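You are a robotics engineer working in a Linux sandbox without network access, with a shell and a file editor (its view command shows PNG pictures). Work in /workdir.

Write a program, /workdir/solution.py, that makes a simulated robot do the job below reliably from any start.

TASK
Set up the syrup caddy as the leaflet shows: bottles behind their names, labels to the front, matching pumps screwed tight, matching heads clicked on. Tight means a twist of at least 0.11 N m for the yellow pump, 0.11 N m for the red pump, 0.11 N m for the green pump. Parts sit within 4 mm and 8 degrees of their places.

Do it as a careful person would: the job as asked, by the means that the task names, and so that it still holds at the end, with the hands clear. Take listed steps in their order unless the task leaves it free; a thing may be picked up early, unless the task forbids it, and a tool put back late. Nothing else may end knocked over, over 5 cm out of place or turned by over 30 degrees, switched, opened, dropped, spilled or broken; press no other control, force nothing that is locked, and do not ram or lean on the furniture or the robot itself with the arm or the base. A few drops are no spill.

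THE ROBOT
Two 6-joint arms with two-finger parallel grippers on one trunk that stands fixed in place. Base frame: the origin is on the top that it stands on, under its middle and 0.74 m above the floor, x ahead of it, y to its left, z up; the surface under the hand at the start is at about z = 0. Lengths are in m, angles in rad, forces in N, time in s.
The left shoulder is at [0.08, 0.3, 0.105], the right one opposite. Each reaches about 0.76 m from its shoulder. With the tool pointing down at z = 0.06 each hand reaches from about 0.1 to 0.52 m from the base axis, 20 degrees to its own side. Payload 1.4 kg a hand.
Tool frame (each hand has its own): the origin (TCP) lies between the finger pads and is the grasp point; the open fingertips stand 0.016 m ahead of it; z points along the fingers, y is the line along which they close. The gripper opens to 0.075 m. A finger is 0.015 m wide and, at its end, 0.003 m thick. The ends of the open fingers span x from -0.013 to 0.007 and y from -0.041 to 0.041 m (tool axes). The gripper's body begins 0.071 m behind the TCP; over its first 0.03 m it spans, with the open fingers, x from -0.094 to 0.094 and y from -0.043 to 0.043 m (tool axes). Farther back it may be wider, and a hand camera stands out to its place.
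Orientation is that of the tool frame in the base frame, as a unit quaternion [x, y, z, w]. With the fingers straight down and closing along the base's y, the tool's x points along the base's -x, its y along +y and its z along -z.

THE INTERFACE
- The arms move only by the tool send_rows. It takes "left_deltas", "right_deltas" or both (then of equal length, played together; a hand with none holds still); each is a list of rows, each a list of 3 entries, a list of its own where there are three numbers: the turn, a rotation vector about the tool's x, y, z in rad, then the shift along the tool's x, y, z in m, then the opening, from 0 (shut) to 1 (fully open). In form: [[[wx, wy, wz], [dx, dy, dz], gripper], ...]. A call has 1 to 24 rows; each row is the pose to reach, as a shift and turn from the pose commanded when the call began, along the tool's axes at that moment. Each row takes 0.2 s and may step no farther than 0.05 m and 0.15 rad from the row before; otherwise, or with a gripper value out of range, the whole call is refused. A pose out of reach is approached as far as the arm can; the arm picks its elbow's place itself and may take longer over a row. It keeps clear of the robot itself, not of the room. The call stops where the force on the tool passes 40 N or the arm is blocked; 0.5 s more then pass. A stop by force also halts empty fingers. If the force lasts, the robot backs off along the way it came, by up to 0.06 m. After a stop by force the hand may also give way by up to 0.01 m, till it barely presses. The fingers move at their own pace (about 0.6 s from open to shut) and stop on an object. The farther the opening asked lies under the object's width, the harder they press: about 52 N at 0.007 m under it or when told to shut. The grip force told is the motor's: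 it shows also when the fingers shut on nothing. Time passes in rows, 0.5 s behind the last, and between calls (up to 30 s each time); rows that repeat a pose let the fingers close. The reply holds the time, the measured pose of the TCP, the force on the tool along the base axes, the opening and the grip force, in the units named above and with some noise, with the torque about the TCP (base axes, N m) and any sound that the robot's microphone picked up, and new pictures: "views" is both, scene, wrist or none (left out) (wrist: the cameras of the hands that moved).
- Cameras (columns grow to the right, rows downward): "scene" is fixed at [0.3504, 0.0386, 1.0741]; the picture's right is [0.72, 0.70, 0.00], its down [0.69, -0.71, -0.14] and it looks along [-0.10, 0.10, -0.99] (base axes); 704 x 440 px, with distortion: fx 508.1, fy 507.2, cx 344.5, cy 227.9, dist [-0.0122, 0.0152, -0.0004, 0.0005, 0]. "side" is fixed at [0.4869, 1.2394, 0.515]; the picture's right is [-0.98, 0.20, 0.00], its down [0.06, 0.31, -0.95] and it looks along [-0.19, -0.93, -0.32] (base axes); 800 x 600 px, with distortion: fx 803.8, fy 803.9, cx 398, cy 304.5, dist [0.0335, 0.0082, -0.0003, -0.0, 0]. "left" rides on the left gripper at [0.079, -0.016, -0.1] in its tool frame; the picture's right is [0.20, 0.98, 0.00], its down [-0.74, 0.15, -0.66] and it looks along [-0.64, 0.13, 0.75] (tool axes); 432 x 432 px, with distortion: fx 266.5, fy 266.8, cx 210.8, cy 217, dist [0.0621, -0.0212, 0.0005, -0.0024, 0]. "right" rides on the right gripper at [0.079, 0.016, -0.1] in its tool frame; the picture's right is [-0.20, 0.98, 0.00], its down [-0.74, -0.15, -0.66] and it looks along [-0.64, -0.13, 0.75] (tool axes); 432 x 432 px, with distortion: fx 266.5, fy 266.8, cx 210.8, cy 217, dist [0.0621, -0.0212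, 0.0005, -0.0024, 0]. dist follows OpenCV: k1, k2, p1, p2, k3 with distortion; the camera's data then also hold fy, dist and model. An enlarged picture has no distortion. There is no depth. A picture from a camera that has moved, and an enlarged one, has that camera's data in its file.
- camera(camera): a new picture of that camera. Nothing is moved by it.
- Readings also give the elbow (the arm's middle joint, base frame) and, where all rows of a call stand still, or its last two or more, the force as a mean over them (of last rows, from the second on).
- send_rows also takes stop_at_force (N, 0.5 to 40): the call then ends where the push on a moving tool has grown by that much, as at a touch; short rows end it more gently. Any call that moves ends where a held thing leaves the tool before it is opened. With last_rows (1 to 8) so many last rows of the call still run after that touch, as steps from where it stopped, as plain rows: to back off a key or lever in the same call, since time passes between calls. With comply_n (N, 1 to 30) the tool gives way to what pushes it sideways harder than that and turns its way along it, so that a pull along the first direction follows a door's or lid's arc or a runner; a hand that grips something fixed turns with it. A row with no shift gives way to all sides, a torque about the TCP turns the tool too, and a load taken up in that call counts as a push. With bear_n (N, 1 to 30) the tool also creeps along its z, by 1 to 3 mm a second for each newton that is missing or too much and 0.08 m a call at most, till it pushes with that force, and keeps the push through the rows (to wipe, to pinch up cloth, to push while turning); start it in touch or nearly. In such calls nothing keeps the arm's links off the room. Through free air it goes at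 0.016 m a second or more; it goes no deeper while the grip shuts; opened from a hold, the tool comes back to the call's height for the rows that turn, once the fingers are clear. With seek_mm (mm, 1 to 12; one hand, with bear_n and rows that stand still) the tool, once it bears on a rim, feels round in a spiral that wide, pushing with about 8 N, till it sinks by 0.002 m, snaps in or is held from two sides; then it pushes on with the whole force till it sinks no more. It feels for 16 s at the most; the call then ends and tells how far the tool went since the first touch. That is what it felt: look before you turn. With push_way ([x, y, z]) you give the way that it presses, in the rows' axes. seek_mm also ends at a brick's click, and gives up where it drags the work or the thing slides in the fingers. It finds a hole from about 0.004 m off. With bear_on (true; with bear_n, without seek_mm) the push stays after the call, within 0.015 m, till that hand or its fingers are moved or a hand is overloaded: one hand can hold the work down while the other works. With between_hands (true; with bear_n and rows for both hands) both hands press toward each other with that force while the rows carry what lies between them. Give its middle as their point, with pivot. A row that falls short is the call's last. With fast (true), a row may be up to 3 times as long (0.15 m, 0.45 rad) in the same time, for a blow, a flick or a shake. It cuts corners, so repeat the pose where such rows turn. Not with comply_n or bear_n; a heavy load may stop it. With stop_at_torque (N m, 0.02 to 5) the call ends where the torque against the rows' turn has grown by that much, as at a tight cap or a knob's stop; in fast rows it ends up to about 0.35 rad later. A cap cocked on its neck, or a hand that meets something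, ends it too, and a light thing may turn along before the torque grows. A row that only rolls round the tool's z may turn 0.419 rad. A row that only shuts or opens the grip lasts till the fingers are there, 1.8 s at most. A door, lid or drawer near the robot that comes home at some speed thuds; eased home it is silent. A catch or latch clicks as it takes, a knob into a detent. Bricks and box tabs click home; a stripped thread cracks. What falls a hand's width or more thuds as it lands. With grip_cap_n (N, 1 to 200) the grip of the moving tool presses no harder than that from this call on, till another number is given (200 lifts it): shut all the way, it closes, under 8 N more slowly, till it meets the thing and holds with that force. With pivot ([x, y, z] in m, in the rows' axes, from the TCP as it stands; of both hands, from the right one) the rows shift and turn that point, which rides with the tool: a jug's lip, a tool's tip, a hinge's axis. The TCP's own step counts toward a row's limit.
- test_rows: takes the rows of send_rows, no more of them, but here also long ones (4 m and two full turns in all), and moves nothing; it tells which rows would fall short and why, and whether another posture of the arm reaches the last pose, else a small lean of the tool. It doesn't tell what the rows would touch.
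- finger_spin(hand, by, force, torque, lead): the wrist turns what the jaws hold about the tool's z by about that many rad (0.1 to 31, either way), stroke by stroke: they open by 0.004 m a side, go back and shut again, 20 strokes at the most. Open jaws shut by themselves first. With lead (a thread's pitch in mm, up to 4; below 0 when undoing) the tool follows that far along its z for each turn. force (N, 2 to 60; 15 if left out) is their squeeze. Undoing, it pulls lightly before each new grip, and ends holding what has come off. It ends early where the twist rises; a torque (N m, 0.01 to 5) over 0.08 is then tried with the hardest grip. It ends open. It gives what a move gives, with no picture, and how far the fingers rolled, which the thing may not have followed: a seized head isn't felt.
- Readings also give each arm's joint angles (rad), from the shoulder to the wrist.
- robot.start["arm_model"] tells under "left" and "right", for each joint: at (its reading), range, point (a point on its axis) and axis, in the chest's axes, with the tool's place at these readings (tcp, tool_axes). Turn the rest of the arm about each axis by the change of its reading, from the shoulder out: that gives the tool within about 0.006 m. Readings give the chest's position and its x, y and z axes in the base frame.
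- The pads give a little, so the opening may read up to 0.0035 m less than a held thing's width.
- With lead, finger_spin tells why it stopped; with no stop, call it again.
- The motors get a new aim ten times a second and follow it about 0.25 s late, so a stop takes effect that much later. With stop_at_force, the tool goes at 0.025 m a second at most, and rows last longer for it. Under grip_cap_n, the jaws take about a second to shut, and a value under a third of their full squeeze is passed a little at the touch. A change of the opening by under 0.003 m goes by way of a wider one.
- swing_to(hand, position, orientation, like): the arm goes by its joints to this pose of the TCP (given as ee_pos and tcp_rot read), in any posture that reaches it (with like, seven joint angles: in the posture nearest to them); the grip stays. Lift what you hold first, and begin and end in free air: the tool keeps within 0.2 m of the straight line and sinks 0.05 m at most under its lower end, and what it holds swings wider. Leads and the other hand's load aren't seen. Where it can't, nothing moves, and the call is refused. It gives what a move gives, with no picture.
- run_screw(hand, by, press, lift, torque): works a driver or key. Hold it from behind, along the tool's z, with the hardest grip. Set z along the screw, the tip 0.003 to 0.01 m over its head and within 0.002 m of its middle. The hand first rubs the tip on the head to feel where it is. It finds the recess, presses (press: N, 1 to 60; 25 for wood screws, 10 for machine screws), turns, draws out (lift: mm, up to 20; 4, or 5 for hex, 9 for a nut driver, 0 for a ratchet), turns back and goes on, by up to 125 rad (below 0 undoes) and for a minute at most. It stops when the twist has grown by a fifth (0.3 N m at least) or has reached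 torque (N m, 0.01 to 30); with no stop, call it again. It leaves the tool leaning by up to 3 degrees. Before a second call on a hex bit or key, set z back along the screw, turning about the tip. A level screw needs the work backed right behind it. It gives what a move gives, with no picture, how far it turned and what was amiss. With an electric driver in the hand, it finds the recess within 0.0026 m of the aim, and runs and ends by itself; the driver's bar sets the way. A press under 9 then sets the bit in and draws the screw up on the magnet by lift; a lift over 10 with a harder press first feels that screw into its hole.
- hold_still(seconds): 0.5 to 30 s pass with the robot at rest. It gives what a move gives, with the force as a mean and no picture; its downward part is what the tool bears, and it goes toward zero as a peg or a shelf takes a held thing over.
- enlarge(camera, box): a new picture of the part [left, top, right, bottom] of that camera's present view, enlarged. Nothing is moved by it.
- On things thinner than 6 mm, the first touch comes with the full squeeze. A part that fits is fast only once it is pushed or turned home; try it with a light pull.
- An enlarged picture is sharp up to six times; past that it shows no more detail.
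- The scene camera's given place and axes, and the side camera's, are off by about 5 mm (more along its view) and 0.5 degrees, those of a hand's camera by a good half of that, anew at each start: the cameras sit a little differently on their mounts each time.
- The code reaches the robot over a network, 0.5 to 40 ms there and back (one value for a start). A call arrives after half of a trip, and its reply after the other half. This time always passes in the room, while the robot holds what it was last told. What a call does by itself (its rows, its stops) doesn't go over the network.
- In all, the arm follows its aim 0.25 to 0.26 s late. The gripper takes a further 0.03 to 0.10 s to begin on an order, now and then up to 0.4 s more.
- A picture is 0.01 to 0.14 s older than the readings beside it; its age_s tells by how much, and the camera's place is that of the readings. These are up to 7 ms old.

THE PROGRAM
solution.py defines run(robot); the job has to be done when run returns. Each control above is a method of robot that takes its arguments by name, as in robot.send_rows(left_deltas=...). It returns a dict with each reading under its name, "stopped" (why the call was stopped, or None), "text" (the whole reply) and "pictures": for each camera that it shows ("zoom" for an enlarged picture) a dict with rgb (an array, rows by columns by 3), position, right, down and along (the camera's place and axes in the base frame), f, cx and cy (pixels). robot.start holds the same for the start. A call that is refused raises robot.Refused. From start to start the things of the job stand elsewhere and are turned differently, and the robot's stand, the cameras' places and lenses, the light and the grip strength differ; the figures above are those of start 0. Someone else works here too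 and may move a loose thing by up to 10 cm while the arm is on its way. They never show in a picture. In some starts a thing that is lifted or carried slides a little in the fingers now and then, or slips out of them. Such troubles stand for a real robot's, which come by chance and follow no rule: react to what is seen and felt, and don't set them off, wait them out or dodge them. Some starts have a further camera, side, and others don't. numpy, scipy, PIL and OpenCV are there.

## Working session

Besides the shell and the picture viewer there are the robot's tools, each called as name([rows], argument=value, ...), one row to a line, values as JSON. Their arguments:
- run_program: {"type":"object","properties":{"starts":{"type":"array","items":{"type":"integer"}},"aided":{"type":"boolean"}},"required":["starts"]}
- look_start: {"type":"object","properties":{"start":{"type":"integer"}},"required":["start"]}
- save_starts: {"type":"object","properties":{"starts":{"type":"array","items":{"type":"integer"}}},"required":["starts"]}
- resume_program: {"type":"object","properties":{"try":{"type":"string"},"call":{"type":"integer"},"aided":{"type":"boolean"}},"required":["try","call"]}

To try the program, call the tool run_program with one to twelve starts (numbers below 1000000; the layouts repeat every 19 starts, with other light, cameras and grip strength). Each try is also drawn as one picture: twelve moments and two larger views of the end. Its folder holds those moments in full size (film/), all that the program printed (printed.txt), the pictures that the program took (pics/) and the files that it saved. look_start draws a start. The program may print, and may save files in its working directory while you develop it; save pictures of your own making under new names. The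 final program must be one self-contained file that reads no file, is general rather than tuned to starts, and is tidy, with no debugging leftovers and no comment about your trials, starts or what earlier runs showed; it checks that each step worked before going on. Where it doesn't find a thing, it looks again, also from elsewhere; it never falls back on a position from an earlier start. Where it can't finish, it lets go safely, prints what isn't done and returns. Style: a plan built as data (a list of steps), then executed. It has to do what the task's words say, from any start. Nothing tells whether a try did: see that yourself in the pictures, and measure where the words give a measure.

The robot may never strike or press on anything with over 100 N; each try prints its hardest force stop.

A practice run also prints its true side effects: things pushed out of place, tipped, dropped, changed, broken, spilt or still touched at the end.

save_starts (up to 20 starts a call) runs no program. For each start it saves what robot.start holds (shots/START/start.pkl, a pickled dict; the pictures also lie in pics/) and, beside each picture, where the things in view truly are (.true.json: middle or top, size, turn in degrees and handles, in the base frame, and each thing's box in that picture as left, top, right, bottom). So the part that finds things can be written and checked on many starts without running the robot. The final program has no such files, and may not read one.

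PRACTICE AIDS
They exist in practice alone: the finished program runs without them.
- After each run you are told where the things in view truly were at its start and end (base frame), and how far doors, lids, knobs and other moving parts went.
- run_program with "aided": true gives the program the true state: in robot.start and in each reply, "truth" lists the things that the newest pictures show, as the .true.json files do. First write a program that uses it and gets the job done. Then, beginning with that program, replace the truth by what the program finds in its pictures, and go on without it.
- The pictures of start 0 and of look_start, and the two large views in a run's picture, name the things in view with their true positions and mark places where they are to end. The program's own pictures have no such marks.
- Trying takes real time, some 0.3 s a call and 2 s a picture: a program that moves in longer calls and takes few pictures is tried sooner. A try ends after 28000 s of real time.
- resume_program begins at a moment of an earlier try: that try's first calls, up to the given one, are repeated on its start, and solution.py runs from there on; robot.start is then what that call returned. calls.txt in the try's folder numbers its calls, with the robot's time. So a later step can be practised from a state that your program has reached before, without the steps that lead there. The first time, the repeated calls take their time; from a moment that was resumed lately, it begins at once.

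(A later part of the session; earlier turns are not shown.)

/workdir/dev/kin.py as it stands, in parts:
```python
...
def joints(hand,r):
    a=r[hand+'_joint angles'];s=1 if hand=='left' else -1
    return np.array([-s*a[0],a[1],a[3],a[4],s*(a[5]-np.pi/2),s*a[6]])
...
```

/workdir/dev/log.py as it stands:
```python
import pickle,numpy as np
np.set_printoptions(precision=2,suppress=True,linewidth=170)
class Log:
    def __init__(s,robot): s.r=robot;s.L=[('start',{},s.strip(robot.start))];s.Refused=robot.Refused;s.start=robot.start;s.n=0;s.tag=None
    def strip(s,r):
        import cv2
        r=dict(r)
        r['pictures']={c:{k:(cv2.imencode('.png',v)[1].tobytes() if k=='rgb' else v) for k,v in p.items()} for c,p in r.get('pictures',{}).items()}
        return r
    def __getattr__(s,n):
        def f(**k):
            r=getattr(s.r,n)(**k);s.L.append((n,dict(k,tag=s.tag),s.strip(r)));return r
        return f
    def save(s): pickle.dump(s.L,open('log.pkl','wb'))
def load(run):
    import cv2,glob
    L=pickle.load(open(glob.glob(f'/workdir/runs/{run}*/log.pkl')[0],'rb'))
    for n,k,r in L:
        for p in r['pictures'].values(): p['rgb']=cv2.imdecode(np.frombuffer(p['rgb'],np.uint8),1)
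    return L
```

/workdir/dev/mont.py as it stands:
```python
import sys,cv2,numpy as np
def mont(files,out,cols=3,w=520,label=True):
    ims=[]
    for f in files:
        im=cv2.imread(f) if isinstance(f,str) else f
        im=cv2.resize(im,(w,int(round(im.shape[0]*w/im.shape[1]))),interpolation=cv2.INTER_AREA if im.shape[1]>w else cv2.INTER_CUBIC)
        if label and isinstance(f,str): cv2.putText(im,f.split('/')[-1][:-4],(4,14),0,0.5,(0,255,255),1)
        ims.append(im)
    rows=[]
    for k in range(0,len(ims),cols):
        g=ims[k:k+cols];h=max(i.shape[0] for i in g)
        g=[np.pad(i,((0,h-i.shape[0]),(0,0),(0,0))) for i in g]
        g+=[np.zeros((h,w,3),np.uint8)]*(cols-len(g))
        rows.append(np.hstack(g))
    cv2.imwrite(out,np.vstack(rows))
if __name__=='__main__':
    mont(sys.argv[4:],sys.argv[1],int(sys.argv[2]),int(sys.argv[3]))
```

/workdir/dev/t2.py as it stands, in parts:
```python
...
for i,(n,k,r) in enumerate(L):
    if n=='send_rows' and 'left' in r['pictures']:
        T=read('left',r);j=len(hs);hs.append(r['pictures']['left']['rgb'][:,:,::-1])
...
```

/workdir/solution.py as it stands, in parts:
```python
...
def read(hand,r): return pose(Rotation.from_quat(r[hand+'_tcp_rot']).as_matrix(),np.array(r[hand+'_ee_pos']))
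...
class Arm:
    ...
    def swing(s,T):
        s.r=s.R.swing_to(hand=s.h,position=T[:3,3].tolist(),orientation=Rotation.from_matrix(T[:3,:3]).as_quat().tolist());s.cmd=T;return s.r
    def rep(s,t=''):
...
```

View /workdir/dev/m.png

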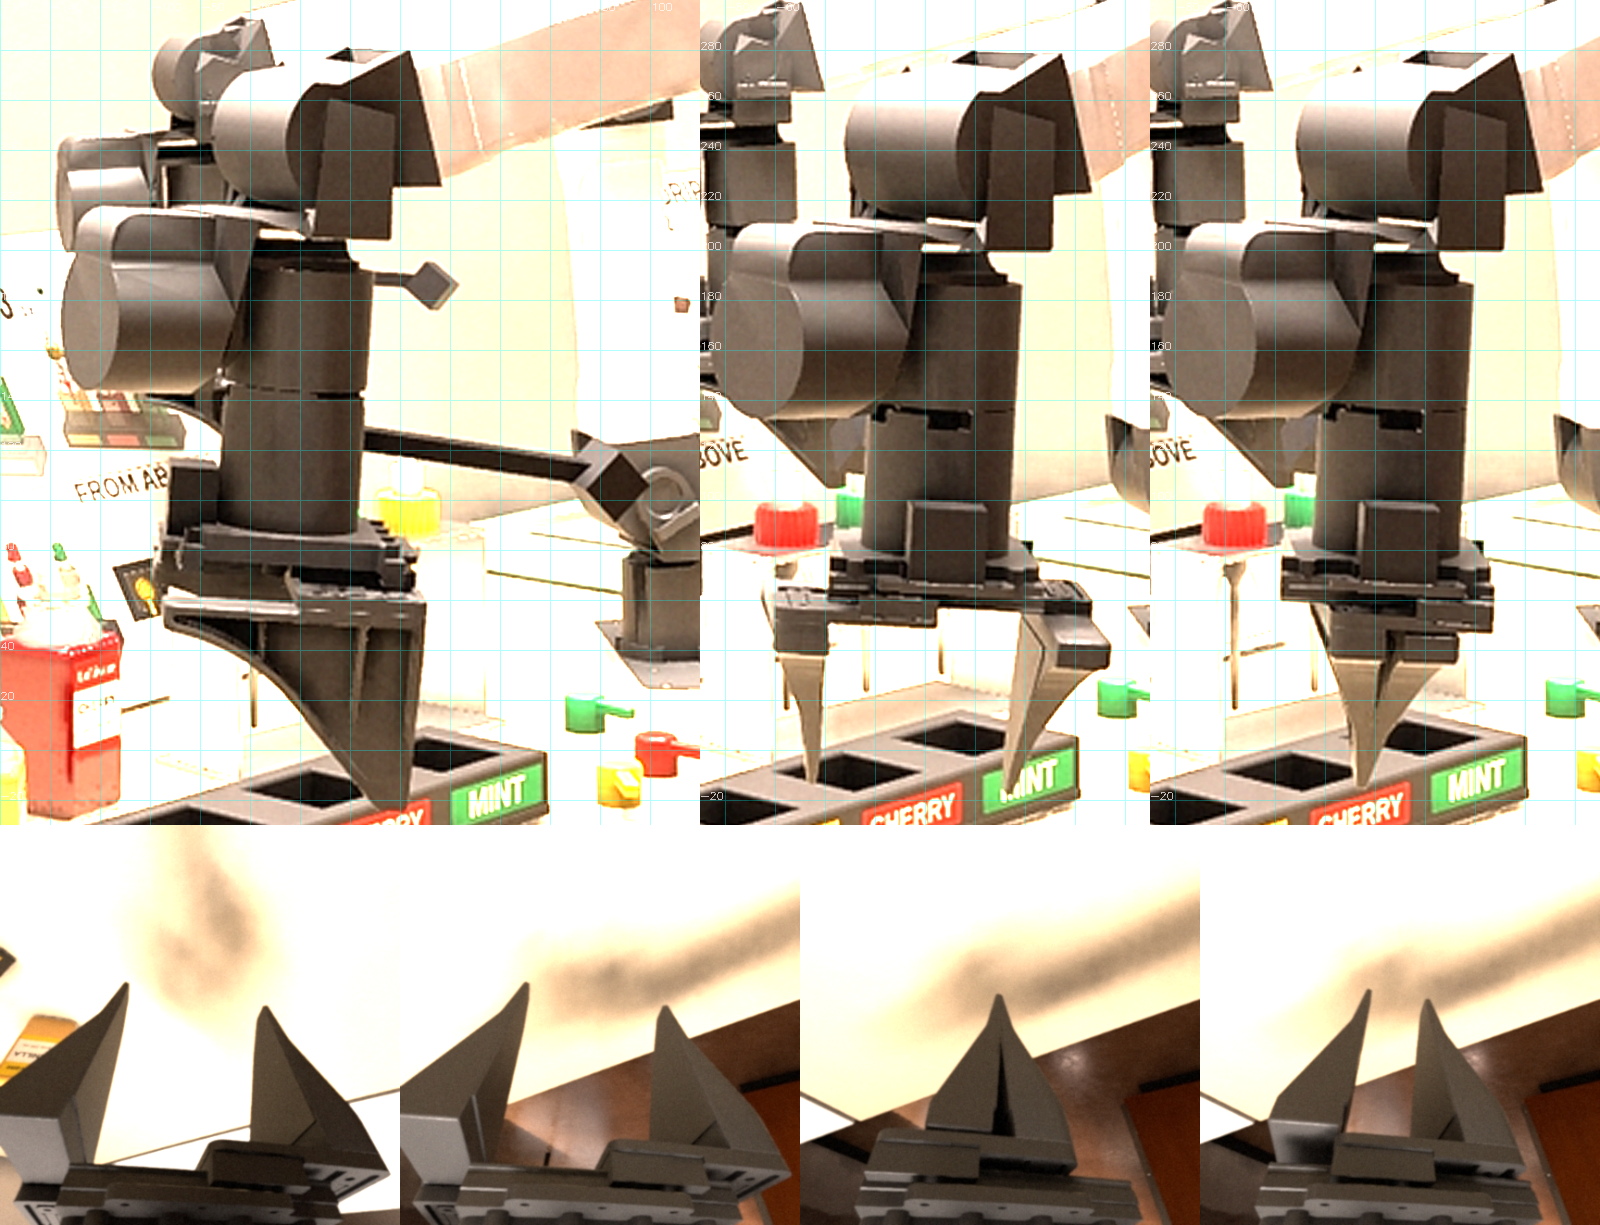

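```bash
cd /workdir; mkdir -p dev/src; cat > dev/src/10_geom.py <<'E'

# ---------------------------------------------------------------- poses

DEG = np.pi / 180
MM = 0.001
UP = np.array([0.0, 0.0, 1.0])


def rot(axis, angle):
    """Rotation matrices about a coordinate axis (0, 1 or 2)."""
    angle = np.asarray(angle, float)
    i, j = (axis + 1) % 3, (axis + 2) % 3
    R = np.zeros(angle.shape + (3, 3))
    R[..., axis, axis] = 1
    R[..., i, i] = R[..., j, j] = np.cos(angle)
    R[..., j, i] = np.sin(angle)
    R[..., i, j] = -np.sin(angle)
    return R


def pose(R=np.eye(3), p=(0, 0, 0)):
    T = np.zeros(np.broadcast_shapes(np.shape(R)[:-2], np.shape(p)[:-1]) + (4, 4))
    T[..., :3, :3], T[..., :3, 3], T[..., 3, 3] = R, p, 1
    return T


def shift(*xyz):
    return pose(p=np.ravel(xyz))


def upright(p, yaw):
    return pose(rot(2, yaw), p)


def yaw_of(T):
    return np.arctan2(T[1, 0] - T[0, 1], T[0, 0] + T[1, 1])


def lean_of(T):
    return np.arccos(np.clip(T[2, 2], -1, 1))


def wrap(angle, period=2 * np.pi):
    return (angle + period / 2) % period - period / 2


def unit(v):
    return v / np.maximum(norm(v, axis=-1, keepdims=True), 1e-12)


def place(T, points):
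    """Points carried by one pose or by a stack of poses."""
    return points @ np.swapaxes(T[..., :3, :3], -1, -2) + T[..., None, :3, 3]


def nudge(T, twist):
    """T shifted by twist[:3] and turned about its own origin by twist[3:], in outer axes."""
    return pose(Rotation.from_rotvec(twist[..., 3:]).as_matrix() @ T[:3, :3], T[:3, 3] + twist[..., :3])


def twist(A, B):
    """The nudge that takes A to B."""
    return np.r_[B[:3, 3] - A[:3, 3], Rotation.from_matrix(B[:3, :3] @ A[:3, :3].T).as_rotvec()]


def between(A, B, step=0.02, turn=0.1):
    """Evenly spaced poses after A, up to B."""
    way = twist(A, B)
    count = int(max(norm(way[:3]) / step, norm(way[3:]) / turn)) + 1
    return nudge(A, np.arange(1, count + 1)[:, None] / count * way)


def spread(xy, z, lean, yaw):
    """Covariance of a nudge, from deviations in mm and degrees."""
    return np.diag(np.r_[np.array([xy, xy, z]) * MM, np.array([lean, lean, yaw]) * DEG] ** 2)
E
cat > dev/src/00_head.py <<'E'
import cv2
import numpy as np
from numpy.linalg import inv, norm
from scipy.spatial import ConvexHull
from scipy.spatial.transform import Rotation

E
cat > dev/src/20_shapes.py <<'E'


# ---------------------------------------------------------------- shapes of the things

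PAINTS = ('yellow', 'red', 'green', 'dark', 'any')
COLOURS = PAINTS[:3]
OWN = 'own'


class Solid:
    """The convex hull of some points (mm), swollen by a radius. Without a paint it only hides and blocks."""

    def __init__(self, points, paint=None, radius=0.0, trust=1.0, foot=None):
        points = np.asarray(points, float) * MM
        hull = ConvexHull(points)
        self.points = points[hull.vertices]
        self.planes = np.unique(hull.equations.round(6), axis=0) - [0, 0, 0, radius * MM]
        self.paint, self.radius, self.trust = paint, radius * MM, trust
        self.foot = -np.inf if foot is None else foot * MM
        self.middle = self.points.mean(0)
        self.reach = norm(self.points - self.middle, axis=1).max() + self.radius

    def rim(self, eye):
        """Starts and ends of the pieces of the silhouette from that eye."""
        ahead = unit(self.middle - eye)
        across = unit(np.cross(ahead, [0.31, 0.57, 0.76]))
        rays = self.points - eye
        flat = rays @ np.c_[across, np.cross(ahead, across)] / np.maximum(rays @ ahead, 1e-3)[:, None]
        order = cv2.convexHull((flat * 1000).astype(np.float32), returnPoints=False).ravel()
        return self.points[order], self.points[np.roll(order, -1)]

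    def hides(self, eye, points, margin):
        """Whether the sight line from the eye to each point passes through this solid."""
        height = self.planes[:, :3] @ eye + self.planes[:, 3] - margin
        slope = (points - eye) @ self.planes[:, :3].T
        cut = -height / np.where(abs(slope) < 1e-12, 1e-12, slope)
        enter = np.where(slope < 0, cut, 0).max(1)
        leave = np.where(slope >= 0, cut, 1).min(1)
        return (enter < leave) & (enter < 1)


def block(x, y, z, paint=None, radius=0.0, **more):
    corners = [(a, b, c) for a in (x[0] + radius, x[1] - radius) for b in (y[0] + radius, y[1] - radius)
               for c in (z[0] + radius, z[1] - radius)]
    return Solid(corners, paint, radius, **more)


def lathe(profile, paint=None, radius=0.0, sides=32, **more):
    """A round solid from (radius, height) pairs."""
    turn = np.arange(sides) * 2 * np.pi / sides
    rings = [np.c_[r * np.cos(turn), r * np.sin(turn), np.full(sides, z)] for r, z in profile]
    return Solid(np.vstack(rings), paint, radius, **more)


class Frame:
    """A closed line (mm) on a face, anticlockwise as seen from outside: a label, a plate or a pocket's rim."""

    def __init__(self, corners, paint, trust=1.0, least=0.15):
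        self.points = np.asarray(corners, float) * MM
        self.middle = self.points.mean(0)
        self.facing = unit(np.cross(self.points[1] - self.points[0], self.points[2] - self.points[1]))
        self.paint, self.trust, self.least, self.radius, self.foot = paint, trust, least, 0.0, -np.inf

    def rim(self, eye):
        seen = len(self.points) if unit(eye - self.middle) @ self.facing > self.least else 0
        return self.points[:seen], np.roll(self.points, -1, 0)[:seen]


def plate(x, y, z, paint, **more):
    return Frame([(x[0], y, z[0]), (x[1], y, z[0]), (x[1], y, z[1]), (x[0], y, z[1])], paint, **more)


def patch(x, y, z, paint, **more):
    return Frame([(x[0], y[0], z), (x[1], y[0], z), (x[1], y[1], z), (x[0], y[1], z)], paint, **more)


def ring(r, z, paint, **more):
    turn = np.arange(32) * np.pi / 16
    return Frame(np.c_[r * np.cos(turn), r * np.sin(turn), np.full(32, z)], paint, **more)


# Every thing has z up and its front (names, label, spout) toward -y.
SLOT_PITCH = 0.09
SLOT_FLOOR = 0.006
CADDY_HEIGHT = 0.036
BOTTLE_HEIGHT = 0.124
COLLAR_HEIGHT = 0.020
TUBE_LENGTH = 0.092
STEM_TOP = 0.046
HEAD_HEIGHT = 0.021
STAND_HEIGHT = 0.112
STAND_PITCH = 0.062

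SHAPES = {
    'caddy': [block((-135, 135), (-40, 40), (0, 36), 'dark', 1.5, foot=5)]
    + [patch((x - 27, x + 27), (-27, 27), 36, 'any', trust=0.3) for x in (-90, 0, 90)]
    + [plate((x - 36, x + 36), -40.2, (8, 30), 'any', trust=0.5, least=0.25) for x in (-90, 0, 90)],
    'bottle': [block((-25, 25), (-25, 25), (0, 92), OWN, 4.0),
               lathe([(22, 92), (14, 106)]), lathe([(16.3, 108), (16.3, 110)]),
               lathe([(13, 106), (13, 124)], 'any', trust=0.3)],
    'pump': [lathe([(17.3, 0), (17.3, 18.5), (15.8, 20)], OWN),
             lathe([(8.5, 20), (8.5, 35.5)], 'any', trust=0.5),
             lathe([(4.5, 35.5), (4.5, 44), (3, 46)], 'any', trust=0.5),
             lathe([(8.5, 0), (8.5, -12), (2.75, -24)]),
             lathe([(2.75, -24), (2.75, -89), (1.8, -92)], 'any', sides=16)],
    'head': [lathe([(12, 0), (12, 19.5), (10.5, 21)], OWN),
             block((-4, 4), (-36, -8), (11.5, 18.5), OWN, 1.5)],
    'stand': [block((-100, 100), (-25, 25), (109, 112), 'any'), block((-100, 100), (-40, 40), (0, 3), 'any'),
              block((-100, -97), (-25, 25), (3, 109), 'any'), block((97, 100), (-25, 25), (3, 109), 'any')],
}


class Thing:
    """A thing of some kind and colour, at a pose."""

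    def __init__(self, kind, colour=None, at=None, parts=None):
        self.kind, self.colour, self.at = kind, colour, at
        self.parts = SHAPES[kind] if parts is None else parts
        self.name = f'{colour} {kind}' if colour else kind

    def moved(self, at):
        return Thing(self.kind, self.colour, at, self.parts)

    def solids(self):
        return [part for part in self.parts if isinstance(part, Solid)]

    def outline(self, eye, step, others=()):
        """Points on the edges seen from the eye, their outward normals, paints and trusts."""
        local = place(inv(self.at), eye[None])[0]
        found = []
        for part in self.parts:
            if part.paint is None:
                continue
            starts, ends = part.rim(local)
            if not len(starts):
                continue
            lengths = norm(ends - starts, axis=1)
            passed = np.cumsum(lengths)
            count = int(np.clip(passed[-1] / step, 12, 240))
            along = (np.arange(count) + 0.5) * passed[-1] / count
            k = np.searchsorted(passed, along)
            tangents = unit(ends - starts)[k]
            points = ends[k] - tangents * (passed[k] - along)[:, None]
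            normals = unit(np.cross(tangents, points - local))
            normals *= np.sign(((points - part.middle) * normals).sum(1))[:, None]
            points = points + part.radius * normals
            seen = points[:, 2] > part.foot
            for solid in self.solids():
                if solid is not part and solid.paint is not None:
                    seen &= ~solid.hides(local, points + 0.0012 * unit(local - points), 0.0)
            paint = PAINTS.index(self.colour if part.paint == OWN else part.paint)
            found.append(np.c_[points, normals, np.tile([paint, part.trust, self.parts.index(part)], (count, 1))][seen])
        rows = np.vstack(found)
        points, normals = place(self.at, rows[:, :3]), rows[:, 3:6] @ self.at[:3, :3].T
        seen = ~hidden(eye, points, others)
        return points[seen], normals[seen], rows[seen, 6].astype(int), rows[seen, 7], rows[seen, 8].astype(int)


def hidden(eye, points, things, margin=0.001):
    """Whether any of the things stands between the eye and each point."""
    covered = np.zeros(len(points), bool)
    rays = unit(points - eye)
    for thing in things:
        back = inv(thing.at)
        local_eye, local_points = place(back, eye[None])[0], place(back, points)
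        for solid in thing.solids():
            near = norm(np.cross(rays, place(thing.at, solid.middle[None])[0] - eye), axis=1) < solid.reach + margin
            if near.any():
                covered[near] |= solid.hides(local_eye, local_points[near], margin)
    return covered
E
cat > dev/src/30_vision.py <<'E'


# ---------------------------------------------------------------- fitting outlines to pictures

# How each paint shows in the logarithms of red, green and blue.
PAINT_AXES = np.array([[0.4, 0.6, -1.0], [1.0, -0.8, -0.2], [-1.0, 1.0, 0.0], [-0.2, -0.2, -0.2], [0.33, 0.33, 0.33]],
                      np.float32)
ANY = PAINTS.index('any')


def logs(rgb):
    return np.log(rgb + np.float32(14))


class View:
    """A picture without distortion, and the pose that its camera reports."""

    def __init__(self, picture):
        self.f, self.centre = picture['f'], np.array([picture['cx'], picture['cy']])
        self.rgb = picture['rgb']
        self.size = np.array(self.rgb.shape[1::-1])
        if picture.get('dist') is not None:
            lens = np.array([[self.f, 0, picture['cx']], [0, self.f, picture['cy']], [0, 0, 1]])
            given = lens.copy()
            given[1, 1] = picture.get('fy', self.f)
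            maps = cv2.initUndistortRectifyMap(given, np.array(picture['dist'], float), None, lens,
                                               tuple(self.size), cv2.CV_32FC1)
            self.rgb = cv2.remap(self.rgb, *maps, cv2.INTER_CUBIC, borderMode=cv2.BORDER_REPLICATE)
        self.smooth = cv2.GaussianBlur(self.rgb.astype(np.float32), (0, 0), 0.8)
        axes = np.array([picture['right'], picture['down'], picture['along']]).T
        self.told = pose(Rotation.from_matrix(axes).as_matrix(), picture['position'])
        self.slopes = {}

    def pixels(self, camera, points):
        local = (points - camera[:3, 3]) @ camera[:3, :3]
        return local[..., :2] / np.maximum(local[..., 2:], 1e-3) * self.f + self.centre

    def inside(self, pixels, border=2):
        return ((pixels >= border) & (pixels < self.size - 1 - border)).all(-1)

    def sample(self, pixels):
        pixels = pixels.astype(np.float32)
        return cv2.remap(self.smooth, pixels[..., 0], pixels[..., 1], cv2.INTER_LINEAR,
                         borderMode=cv2.BORDER_REPLICATE)

    def edges(self, pixels, normals, paints, reach):
        """Offsets along each normal, and how much each offset looks like a step off that paint."""
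        offsets = np.arange(-np.ceil(reach) - 2.5, np.ceil(reach) + 2.6, 0.5)
        line = pixels[:, None] + offsets[:, None] * normals[:, None]
        side = 1.5 * normals[:, None, ::-1] * [1, -1]
        colours = (self.sample(line - side) + self.sample(line) + self.sample(line + side)) / 3
        tone = np.einsum('nsc,nc->ns', logs(colours), PAINT_AXES[paints])
        fitting = np.where(paints[:, None] == ANY, 1, np.clip((tone[:, :-8] - tone[:, 8:]) / 0.15, 0, 1))
        steep = norm(colours[:, 5:-3] - colours[:, 3:-5], axis=-1)
        before, here, after = steep[:, :-2], steep[:, 1:-1], steep[:, 2:]
        peak = (here > before) & (here >= after)
        exact = offsets[5:-5] + 0.25 * (before - after) / np.minimum(before - 2 * here + after, -1e-6)
        return np.where(peak, exact, 0), peak * fitting[:, 1:-1] * here ** 2 / (here ** 2 + 7.0 ** 2), here

    def agreement(self, pixels, normals, paints, blur):
        """How well the picture shows an edge of that paint and direction at each of these pixels (0 to 1)."""
        if blur not in self.slopes:
            tones = cv2.GaussianBlur(logs(self.smooth), (0, 0), blur) @ PAINT_AXES.T
            self.slopes[blur] = np.stack(np.gradient(tones, axis=(1, 0)), -1) * np.float32(2.5 * np.hypot(blur, 1.2))
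        spots = np.clip(np.rint(pixels), 0, self.size - 1).astype(int)
        slope = self.slopes[blur][spots[..., 1], spots[..., 0], paints]
        fall = -(slope * normals).sum(-1)
        fall = np.where(paints == ANY, abs(fall), fall)
        steep = norm(slope, axis=-1) + 1e-6
        return np.clip(fall / steep, 0, 1) ** 4 * steep / (steep + 0.12) * self.inside(pixels)


def image_normals(camera, normals):
    return unit((normals @ camera[:3, :3])[..., :2])


class Fit:
    """The poses of a camera and of things that put the things' outlines on the edges in its views.

    doubt and each thing's entry in loose are the covariances of the poses given; reach is how far off,
    in rad, an edge may be at first. support tells for each thing the share and number of edge points met.
    """

    def __init__(self, views, camera, doubt, loose, others=(), reach=0.02):
        self.camera, self.things = camera, [thing.moved(thing.at) for thing in loose]
        first = [camera] + [thing.at for thing in loose]
        prior = np.zeros((6 * len(first),) * 2)
        for i, covariance in enumerate([doubt, *loose.values()]):
            prior[6 * i:6 * i + 6, 6 * i:6 * i + 6] = inv(covariance + 1e-14 * np.eye(6))
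        finest = 2.0 / max(view.f for view in views)
        self.covariance, self.support = inv(prior), {thing.name: (0.0, 0) for thing in loose}
        for span in np.geomspace(max(reach, 2 * finest), 1.5 * finest, 4):
            if not self.gather(views, others, span):
                break
            now = [self.camera] + [thing.at for thing in self.things]
            step = self.solve(prior, np.concatenate([twist(a, b) for a, b in zip(first, now)]))
            self.camera = nudge(self.camera, step[:6])
            for i, thing in enumerate(self.things, 1):
                thing.at = nudge(thing.at, step[6 * i:6 * i + 6])
        self.at = {thing.name: thing.at for thing in self.things}

    def gather(self, views, others, span):
        """Edge candidates around every outline point, and how the poses move those points."""
        eye, self.batches = self.camera[:3, 3], []
        sharpest = sorted(views, key=lambda view: -view.f)
        for i, thing in enumerate(self.things, 1):
            gap = max(5 * norm(thing.at[:3, 3] - eye) / sharpest[0].f, 0.0012)
            blockers = [other for other in self.things if other is not thing] + list(others)
            points, normals, paints, trusts, parts = thing.outline(eye, gap, blockers)
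            left = np.ones(len(points), bool)
            for view in sharpest:
                pixels = view.pixels(self.camera, points)
                use = left & view.inside(pixels, 4)
                left &= ~use
                if not use.any():
                    continue
                P, N = points[use], normals[use]
                depth = (P - eye) @ self.camera[:3, 2]
                scale = view.f / depth / norm((N @ self.camera[:3, :3])[:, :2], axis=1)
                J = np.zeros((len(P), 6 * len(self.things) + 6))
                J[:, :6] = -np.c_[N, np.cross(P - eye, N)]
                J[:, 6 * i:6 * i + 6] = np.c_[N, np.cross(P - thing.at[:3, 3], N)]
                noise = np.hypot(0.45, 0.00012 * scale)
                reach = np.maximum(span * view.f, 3 * noise)
                found = view.edges(pixels[use], image_normals(self.camera, N), paints[use], reach.max())
                self.batches.append(dict(name=thing.name, J=J * scale[:, None], edges=found, noise=noise, reach=reach,
                                         trust=trusts[use], part=parts[use], view=view, points=P, normals=N, scale=scale))
        return bool(self.batches)

    def solve(self, prior, moved):
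        """A robust least-squares step; each round picks the edge nearest to where the outline then lies."""
        step = np.zeros(len(moved))
        for tight in (0.6, 0.45, 0.35, 0.28, 0.22):
            A, b = prior.copy(), -prior @ moved
            for batch in self.batches:
                offsets, likeness, steep = batch['edges']
                width = np.maximum(tight * batch['reach'], 1.5 * batch['noise'])
                miss = offsets - (batch['J'] @ step)[:, None]
                merit = likeness * steep ** 0.5 / (1 + (miss / width[:, None]) ** 2)
                pick = np.arange(len(miss)), merit.argmax(1)
                batch['miss'], batch['like'] = miss[pick], likeness[pick]
                weight = batch['trust'] * batch['like'] / (1 + (miss[pick] / width) ** 2) ** 2 / batch['noise'] ** 2 / 6
                A += (batch['J'].T * weight) @ batch['J']
                b += (batch['J'].T * weight) @ offsets[pick]
            step = np.linalg.solve(A, b)
        self.covariance = inv(A)
        for thing in self.things:
            mine = [batch for batch in self.batches if batch['name'] == thing.name]
            met = sum((b['trust'] * ((b['like'] > 0.35) & (abs(b['miss']) < 3 * b['noise']))).sum() for b in mine)
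            total = sum(b['trust'].sum() for b in mine)
            self.support[thing.name] = (met / max(total, 1e-9), total)
        return step


def aim_camera(view, camera, things, others, reach, roll):
    """The camera turned, within reach and roll (rad), so that the things' outlines agree best with the view."""
    eye = camera[:3, 3]
    rows = [thing.outline(eye, 8 * norm(thing.at[:3, 3] - eye) / view.f,
                          [other for other in things if other is not thing] + list(others)) for thing in things]
    points, normals, paints, trusts = (np.concatenate([row[k] for row in rows]) for k in range(4))
    use = view.inside(view.pixels(camera, points), -0.5 * reach * view.f)
    if not use.any():
        return camera
    use &= np.cumsum(use) % (use.sum() // 350 + 1) == 0
    blur = max(1.5, round(reach * view.f / 12))
    steps = np.arange(-reach, reach * 1.01, 1.5 * blur / view.f)
    rolls = np.linspace(-roll, roll, 2 * int(roll * 120 / blur) + 1) if roll * 120 >= blur else [0.0]
    turns = np.stack(np.meshgrid(steps, steps, rolls), -1).reshape(-1, 3)
    turns = Rotation.from_rotvec(turns).as_matrix()
    local = ((points[use] - eye) @ camera[:3, :3]) @ turns
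    pixels = local[..., :2] / np.maximum(local[..., 2:], 1e-3) * view.f + view.centre
    score = view.agreement(pixels, image_normals(camera, normals[use]), paints[use], blur) @ trusts[use]
    return camera @ pose(turns[score.argmax()])
E
cat > dev/build.py <<'E'
import glob,sys
def source(upto='99'):
    return ''.join(open(f).read() for f in sorted(glob.glob('/workdir/dev/src/*.py')) if f.split('/')[-1][:2]<=upto)
if __name__=='__main__':
    s=source()
    open('/workdir/dev/lib.py','w').write(s)
    for f in sys.argv[1:]: s+='\n'+open('/workdir/dev/'+f).read()
    open('/workdir/solution.py','w').write(s)
E
cat > dev/util.py <<'E'
from lib import *
from log import load
from mont import mont
def truth_things(tr):
    out={}
    for t in tr:
        n=t['name'];c=np.array(t['centre'],float);y=t['yaw']*DEG
        col=[v for k,v in dict(vanilla='yellow',cherry='red',mint='green',yellow='yellow',red='red',green='green').items() if k in n]
        col=col[0] if col else None
        if 'leaflet' in n: continue
        kind=n.split()[-1]
        T=upright(c,y)@shift({'caddy':(0,0,-.018),'bottle':(0,0,-.062),'pump':(0,0,.023),'head':(0,.012,-.011),'stand':(0,0,-.056)}[kind])
        th=Thing(kind,col,T);out[th.name]=th
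    return out
def draw(fit,view,k=2):
    im=cv2.resize(view.rgb[:,:,::-1],None,fx=k,fy=k,interpolation=cv2.INTER_CUBIC)
    for b in fit.batches:
        if b['view'] is not view: continue
        u=view.pixels(fit.camera,b['points']);ok=(b['like']>0.35)&(abs(b['miss'])<3*b['noise'])
        for p,o in zip(u,ok): cv2.circle(im,tuple(((p+.5)*k-.5).round().astype(int)),1,(255,255,0) if o else (255,0,255),-1)
    return im
def sh(t): return np.r_[t[:3]*1000,t[3:]/DEG].round(1)
E
cat > dev/t.py <<'E'
import sys,time;sys.path.insert(0,'dev')
from util import *
ims=[]
for run in('007_start0','007_start1','007_start8'):
    L=load(run);W=truth_things(L[0][2]['truth'])
    vs=[View(r['pictures']['zoom']) for n,k,r in L if n=='enlarge' and k['camera']=='scene']
    v0=[View(r['pictures']['scene']) for n,k,r in L if n=='camera'][0]
    t=time.time();cam=aim_camera(v0,v0.told,list(W.values()),[],0.025,0);print(time.time()-t)
    f=Fit(vs,cam,spread(6,10,0.6,0.6),{t:spread(0.4,0.01,0.01,0.5) for t in W.values()},reach=0.004);print(time.time()-t)
    print(sh(twist(v0.told,f.camera)),{k:round(float(v[0]),2) for k,v in f.support.items()})
    if run!='007_start8': ims+=[draw(f,vs[i],1.5) for i in(0,3,6,7)]
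mont(ims,'dev/m.png',2,800)
E
python3 dev/build.py; python3 dev/t.py
```

```text
0.06500053405761719
0.2642230987548828
[ 7.2 -4.3  1.4  0.9  0.  -0.2] {'yellow bottle': 0.76, 'red bottle': 0.51, 'green bottle': 0.28, 'yellow pump': 0.97, 'yellow head': 0.86, 'red pump': 0.99, 'red head': 0.95, 'green pump': 0.94, 'green head': 0.96, 'caddy': 0.84, 'stand': 0.67}
0.04006695747375488
0.20728850364685059
[-3.6 -4.   4.6 -0.1  0.5 -0.2] {'yellow bottle': 0.49, 'red bottle': 0.16, 'green bottle': 0.24, 'yellow pump': 0.93, 'yellow head': 0.84, 'red pump': 0.95, 'red head': 0.97, 'green pump': 0.96, 'green head': 0.96, 'stand': 0.92, 'caddy': 0.83}
0.04015541076660156
0.23128271102905273
[-0.3  9.2 -5.8  0.  -0.1 -0.2] {'yellow bottle': 0.82, 'red bottle': 0.43, 'green bottle': 0.61, 'yellow pump': 0.98, 'yellow head': 0.92, 'red pump': 0.96, 'red head': 0.92, 'green pump': 0.97, 'green head': 0.94, 'caddy': 0.72, 'stand': 0.74}
```

View /workdir/dev/m.png

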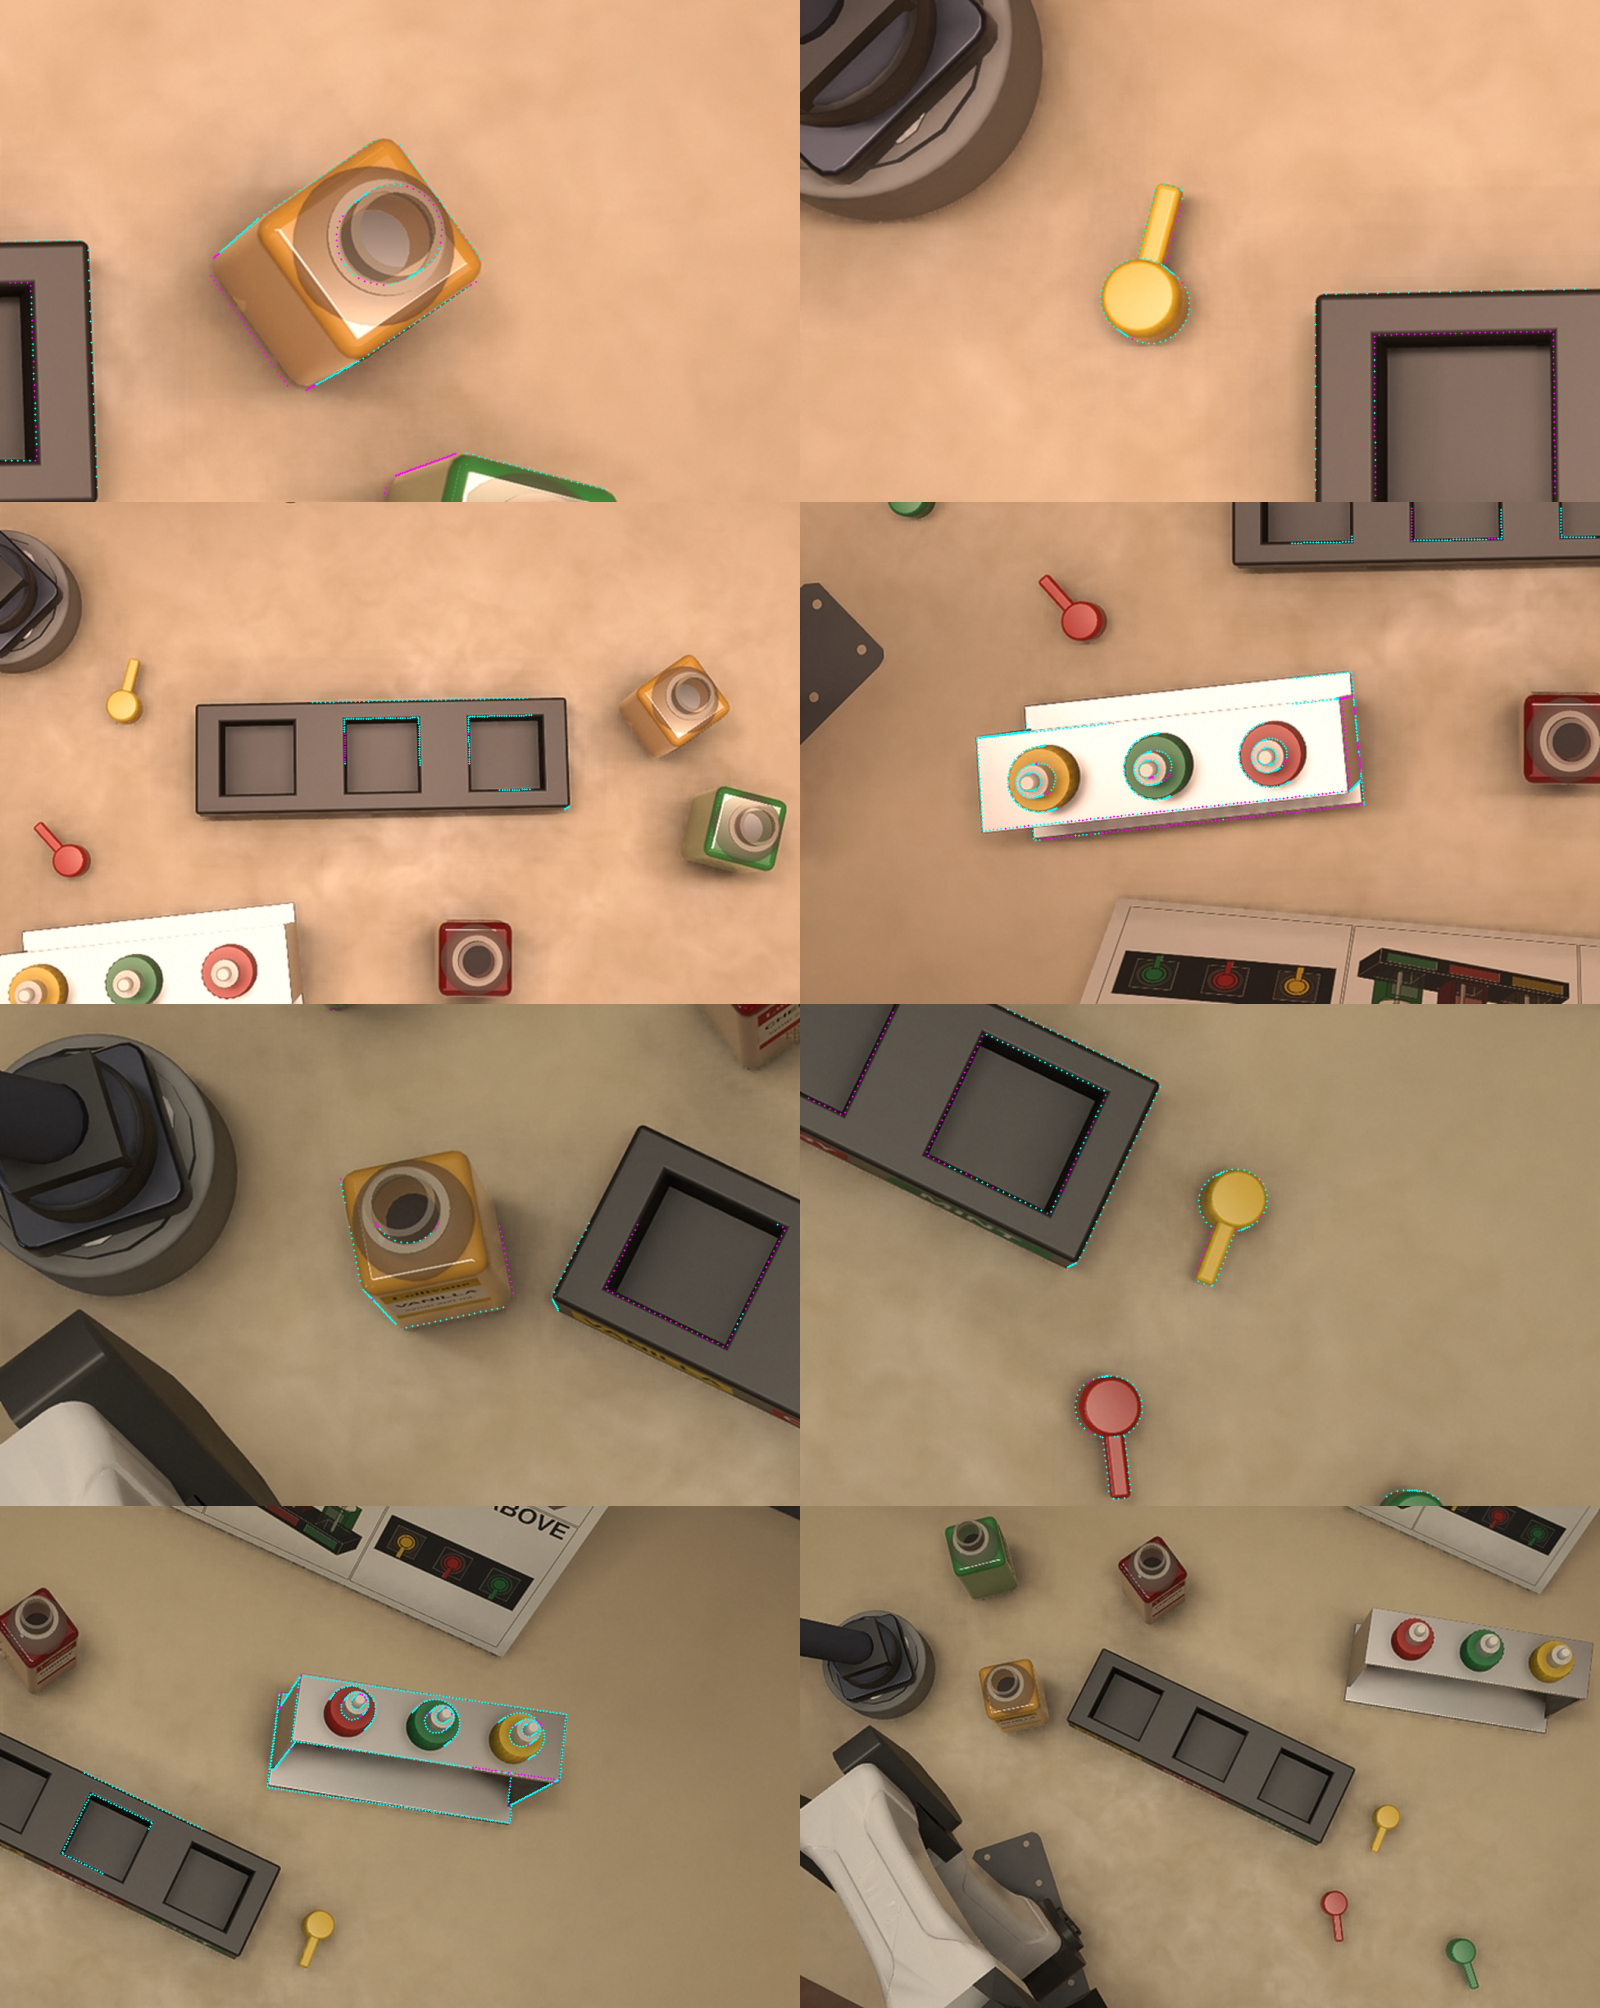

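```bash
cd /workdir; python3 - <<'E'
import re
s=open('dev/src/20_shapes.py').read()
s=s.replace("""    'bottle': [block((-25, 25), (-25, 25), (0, 92), OWN, 4.0),
               lathe([(22, 92), (14, 106)]), lathe([(16.3, 108), (16.3, 110)]),
               lathe([(13, 106), (13, 124)], 'any', trust=0.3)],
""","""    'bottle': [block((-25, 25), (-25, 25), (0, 92), OWN, 4.0, trust=0.5),
               lathe([(22, 92), (14, 106)]), lathe([(13, 106), (13, 124)], 'any', trust=0.3),
               ring(16.3, 110, 'any', trust=0.5), ring(13, 124, 'any', trust=0.5), ring(10.3, 124, 'any', trust=0.5),
               Frame([(-21, -25, 88), (21, -25, 88), (25, -21, 88), (25, 21, 88), (21, 25, 88), (-21, 25, 88),
                      (-25, 21, 88), (-25, -21, 88)], OWN, trust=0.5, least=0.85)],
""")
s=s.replace("""def hidden(""","""def gripper(at, opening):
    \"\"\"The fingers and their rails as the hand's camera sees them.\"\"\"
    half = opening / MM / 2
    parts = [block((-94, 10), (-70, 70), (-85, -55))]
    for side in (-1, 1):
        def slices(*rows):
            return [(x, side * (half + y), z) for back, front, thick, z in rows for x in (back, front) for y in (0, thick)]
        parts += [Solid(slices((-8, 6, 2.5, 16), (-24, 6.5, 6, -4)), 'dark'),
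                  Solid(slices((-24, 6.5, 6, -4), (-70, 9, 26, -55)), 'dark', trust=0.001)]
    return Thing('gripper', None, at, parts)


def hidden(""")
open('dev/src/20_shapes.py','w').write(s)
E
cat >> dev/util.py <<'E'
from kin import read,joints,fk,ik,tool,frames
def partres(f,acc):
    for b in f.batches:
        th=[t for t in f.things if t.name==b['name']][0]
        N=b['normals']@th.at[:3,:3];P=place(inv(th.at),b['points'])
        for i in range(len(N)): acc.setdefault((th.kind,b['part'][i]),[]).append([*N[i],*P[i],b['miss'][i]/b['scale'][i]*1000,b['like'][i],b['scale'][i]/1000])
def report(acc):
    for k in sorted(acc):
        a=np.array(acc[k]);N=a[:,:3];r=a[:,6];ok=(a[:,7]>0.35)&(abs(r)<1.5)
        B=np.c_[abs(N[:,0]),abs(N[:,1]),np.hypot(N[:,0],N[:,1]),np.maximum(N[:,2],0),np.maximum(-N[:,2],0),N[:,2],np.ones(len(N))]
        part=SHAPES[k[0]][k[1]] if k[0] in SHAPES else None
        rd=part is not None and len(part.points)>=16
        cols=[2,5] if isinstance(part,Frame) and rd else [0,1,5] if isinstance(part,Frame) else [2,3,4] if rd else [0,1,3,4,6]
        B=B[:,cols];x=np.zeros(len(cols))
        for it in range(20):
            w=ok/(1+((r-B@x)/0.25)**2);x=np.linalg.solve((B.T*w)@B+0.5*np.eye(len(x)),(B.T*w)@r)
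        print(k[0],k[1],len(a),'ok%.2f med %.2f mad %.2f->%.2f'%(ok.mean(),np.median(r[ok]) if ok.any() else 0,np.median(abs(r[ok])) if ok.any() else 0,np.median(abs(r-B@x)[ok]) if ok.any() else 0),{['x','y','r','top','bot','z','c'][c]:round(float(v),2) for c,v in zip(cols,x)})
E
cat > dev/t.py <<'E'
import sys,time,pickle;sys.path.insert(0,'dev')
from util import *
ims=[];acc={};out={}
for run in('007_start0','007_start1','007_start8'):
    L=load(run);W=truth_things(L[0][2]['truth'])
    vs=[View(r['pictures']['zoom']) for n,k,r in L if n=='enlarge' and k['camera']=='scene']
    v0=[View(r['pictures']['scene']) for n,k,r in L if n=='camera'][0]
    cam=aim_camera(v0,v0.told,list(W.values()),[],0.025,0)
    f=Fit(vs,cam,spread(6,10,0.6,0.6),{t:spread(0.4,0.01,0.01,0.5) for t in W.values()},reach=0.004)
    W={t.name:t for t in f.things};partres(f,acc)
    for i,(n,k,r) in enumerate(L):
        for h in('left','right'):
            if n=='send_rows' and h in r['pictures']:
                vs=[View(r['pictures'][h])]+[View(L[i+j][2]['pictures']['zoom']) for j in(1,2)]
                Tr=read(h,r);G=gripper(Tr,r[h+'_opening']);mount=inv(Tr)@vs[0].told
                cam=aim_camera(vs[0],vs[0].told,list(W.values()),[G],0.13,0.1);G.at=cam@inv(mount)
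                f=Fit(vs[:1],cam,spread(10,10,2,2),{t:spread(0.2,0.01,0.01,0.3) for t in W.values()},[G],reach=0.04);G.at=f.camera@inv(mount)
                f=Fit(vs,f.camera,spread(10,10,2,2),{t:spread(0.2,0.01,0.01,0.3) for t in W.values()},[G],reach=0.012)
                partres(f,acc)
                out.setdefault((run,h),[]).append((joints(h,r),Tr,vs[0].told,f.camera,f.covariance[:6,:6],f.support['caddy'],joints(h,r)-joints(h,L[i-1][2]) if 't' in L[i-1][2] else None))
                if len(out[run,h])==3 and run!='007_start8': ims+=[draw(f,v,1.3) for v in vs[1:]]
pickle.dump(out,open('dev/o.pkl','wb'));report(acc)
mont(ims[:6],'dev/m.png',3,500)
E
python3 dev/build.py; time python3 dev/t.py
```

```text
bottle 0 12622 ok0.54 med -0.50 mad 0.56->0.38 {'x': -0.7, 'y': -0.54, 'top': -1.4, 'bot': -0.03, 'c': 0.23}
bottle 2 4307 ok0.87 med -0.02 mad 0.31->0.30 {'r': -0.05, 'top': 0.17, 'bot': -0.09}
bottle 3 2772 ok0.84 med 0.20 mad 0.36->0.27 {'r': 0.22, 'z': -0.27}
bottle 4 2860 ok0.87 med -0.04 mad 0.29->0.27 {'r': -0.03, 'z': 0.24}
bottle 5 2285 ok0.81 med 0.23 mad 0.32->0.28 {'r': 0.19, 'z': 0.17}
bottle 6 501 ok0.93 med -0.01 mad 0.20->0.17 {'x': -0.08, 'y': -0.21, 'z': -1.22}
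caddy 0 10679 ok0.98 med -0.03 mad 0.07->0.07 {'x': -0.25, 'y': -0.22, 'top': 0.0, 'bot': -0.0, 'c': 0.15}
caddy 1 5391 ok0.95 med 0.05 mad 0.43->0.39 {'x': 0.12, 'y': 0.2, 'z': -0.23}
caddy 2 5831 ok0.97 med 0.20 mad 0.42->0.34 {'x': 0.23, 'y': 0.33, 'z': -0.11}
caddy 3 5034 ok0.94 med 0.09 mad 0.44->0.39 {'x': 0.05, 'y': 0.3, 'z': -0.18}
caddy 4 1386 ok0.79 med 0.41 mad 0.66->0.33 {'x': -0.07, 'y': 0.42, 'z': 0.88}
caddy 5 1360 ok0.78 med 0.35 mad 0.69->0.41 {'x': -0.18, 'y': 0.75, 'z': 0.06}
caddy 6 970 ok0.65 med 0.26 mad 0.68->0.30 {'x': -0.05, 'y': 0.29, 'z': -1.44}
head 0 2976 ok0.94 med -0.24 mad 0.28->0.21 {'r': -0.16, 'top': -0.42, 'bot': -0.26}
head 1 1351 ok0.90 med -0.06 mad 0.32->0.17 {'x': -0.3, 'y': -0.27, 'top': 0.6, 'bot': -0.89, 'c': 0.16}
pump 0 2623 ok0.96 med -0.09 mad 0.20->0.19 {'r': -0.05, 'top': -0.25, 'bot': 0.0}
pump 1 2477 ok0.93 med 0.04 mad 0.19->0.17 {'r': 0.03, 'top': 0.25, 'bot': -0.08}
pump 2 1492 ok0.90 med -0.06 mad 0.26->0.25 {'r': -0.01, 'top': 0.09, 'bot': -0.57}
pump 4 3177 ok0.88 med -0.05 mad 0.17->0.15 {'r': -0.06, 'top': 0.09, 'bot': 0.29}
stand 0 3909 ok0.86 med 0.06 mad 0.30->0.28 {'x': -0.77, 'y': -0.55, 'top': -0.43, 'bot': -0.34, 'c': 0.72}
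stand 1 4918 ok0.96 med -0.04 mad 0.23->0.23 {'x': -0.29, 'y': -0.25, 'top': 0.29, 'bot': 0.23, 'c': 0.06}
stand 2 4070 ok0.83 med 0.12 mad 0.29->0.26 {'x': 0.01, 'y': -0.02, 'top': 0.05, 'bot': -0.69, 'c': 0.13}
stand 3 939 ok0.74 med 0.01 mad 0.24->0.23 {'x': -0.31, 'y': -0.36, 'top': 0.0, 'bot': -0.31, 'c': 0.45}
real	0m36.248s
user	0m55.732s
sys	0m0.576s
```

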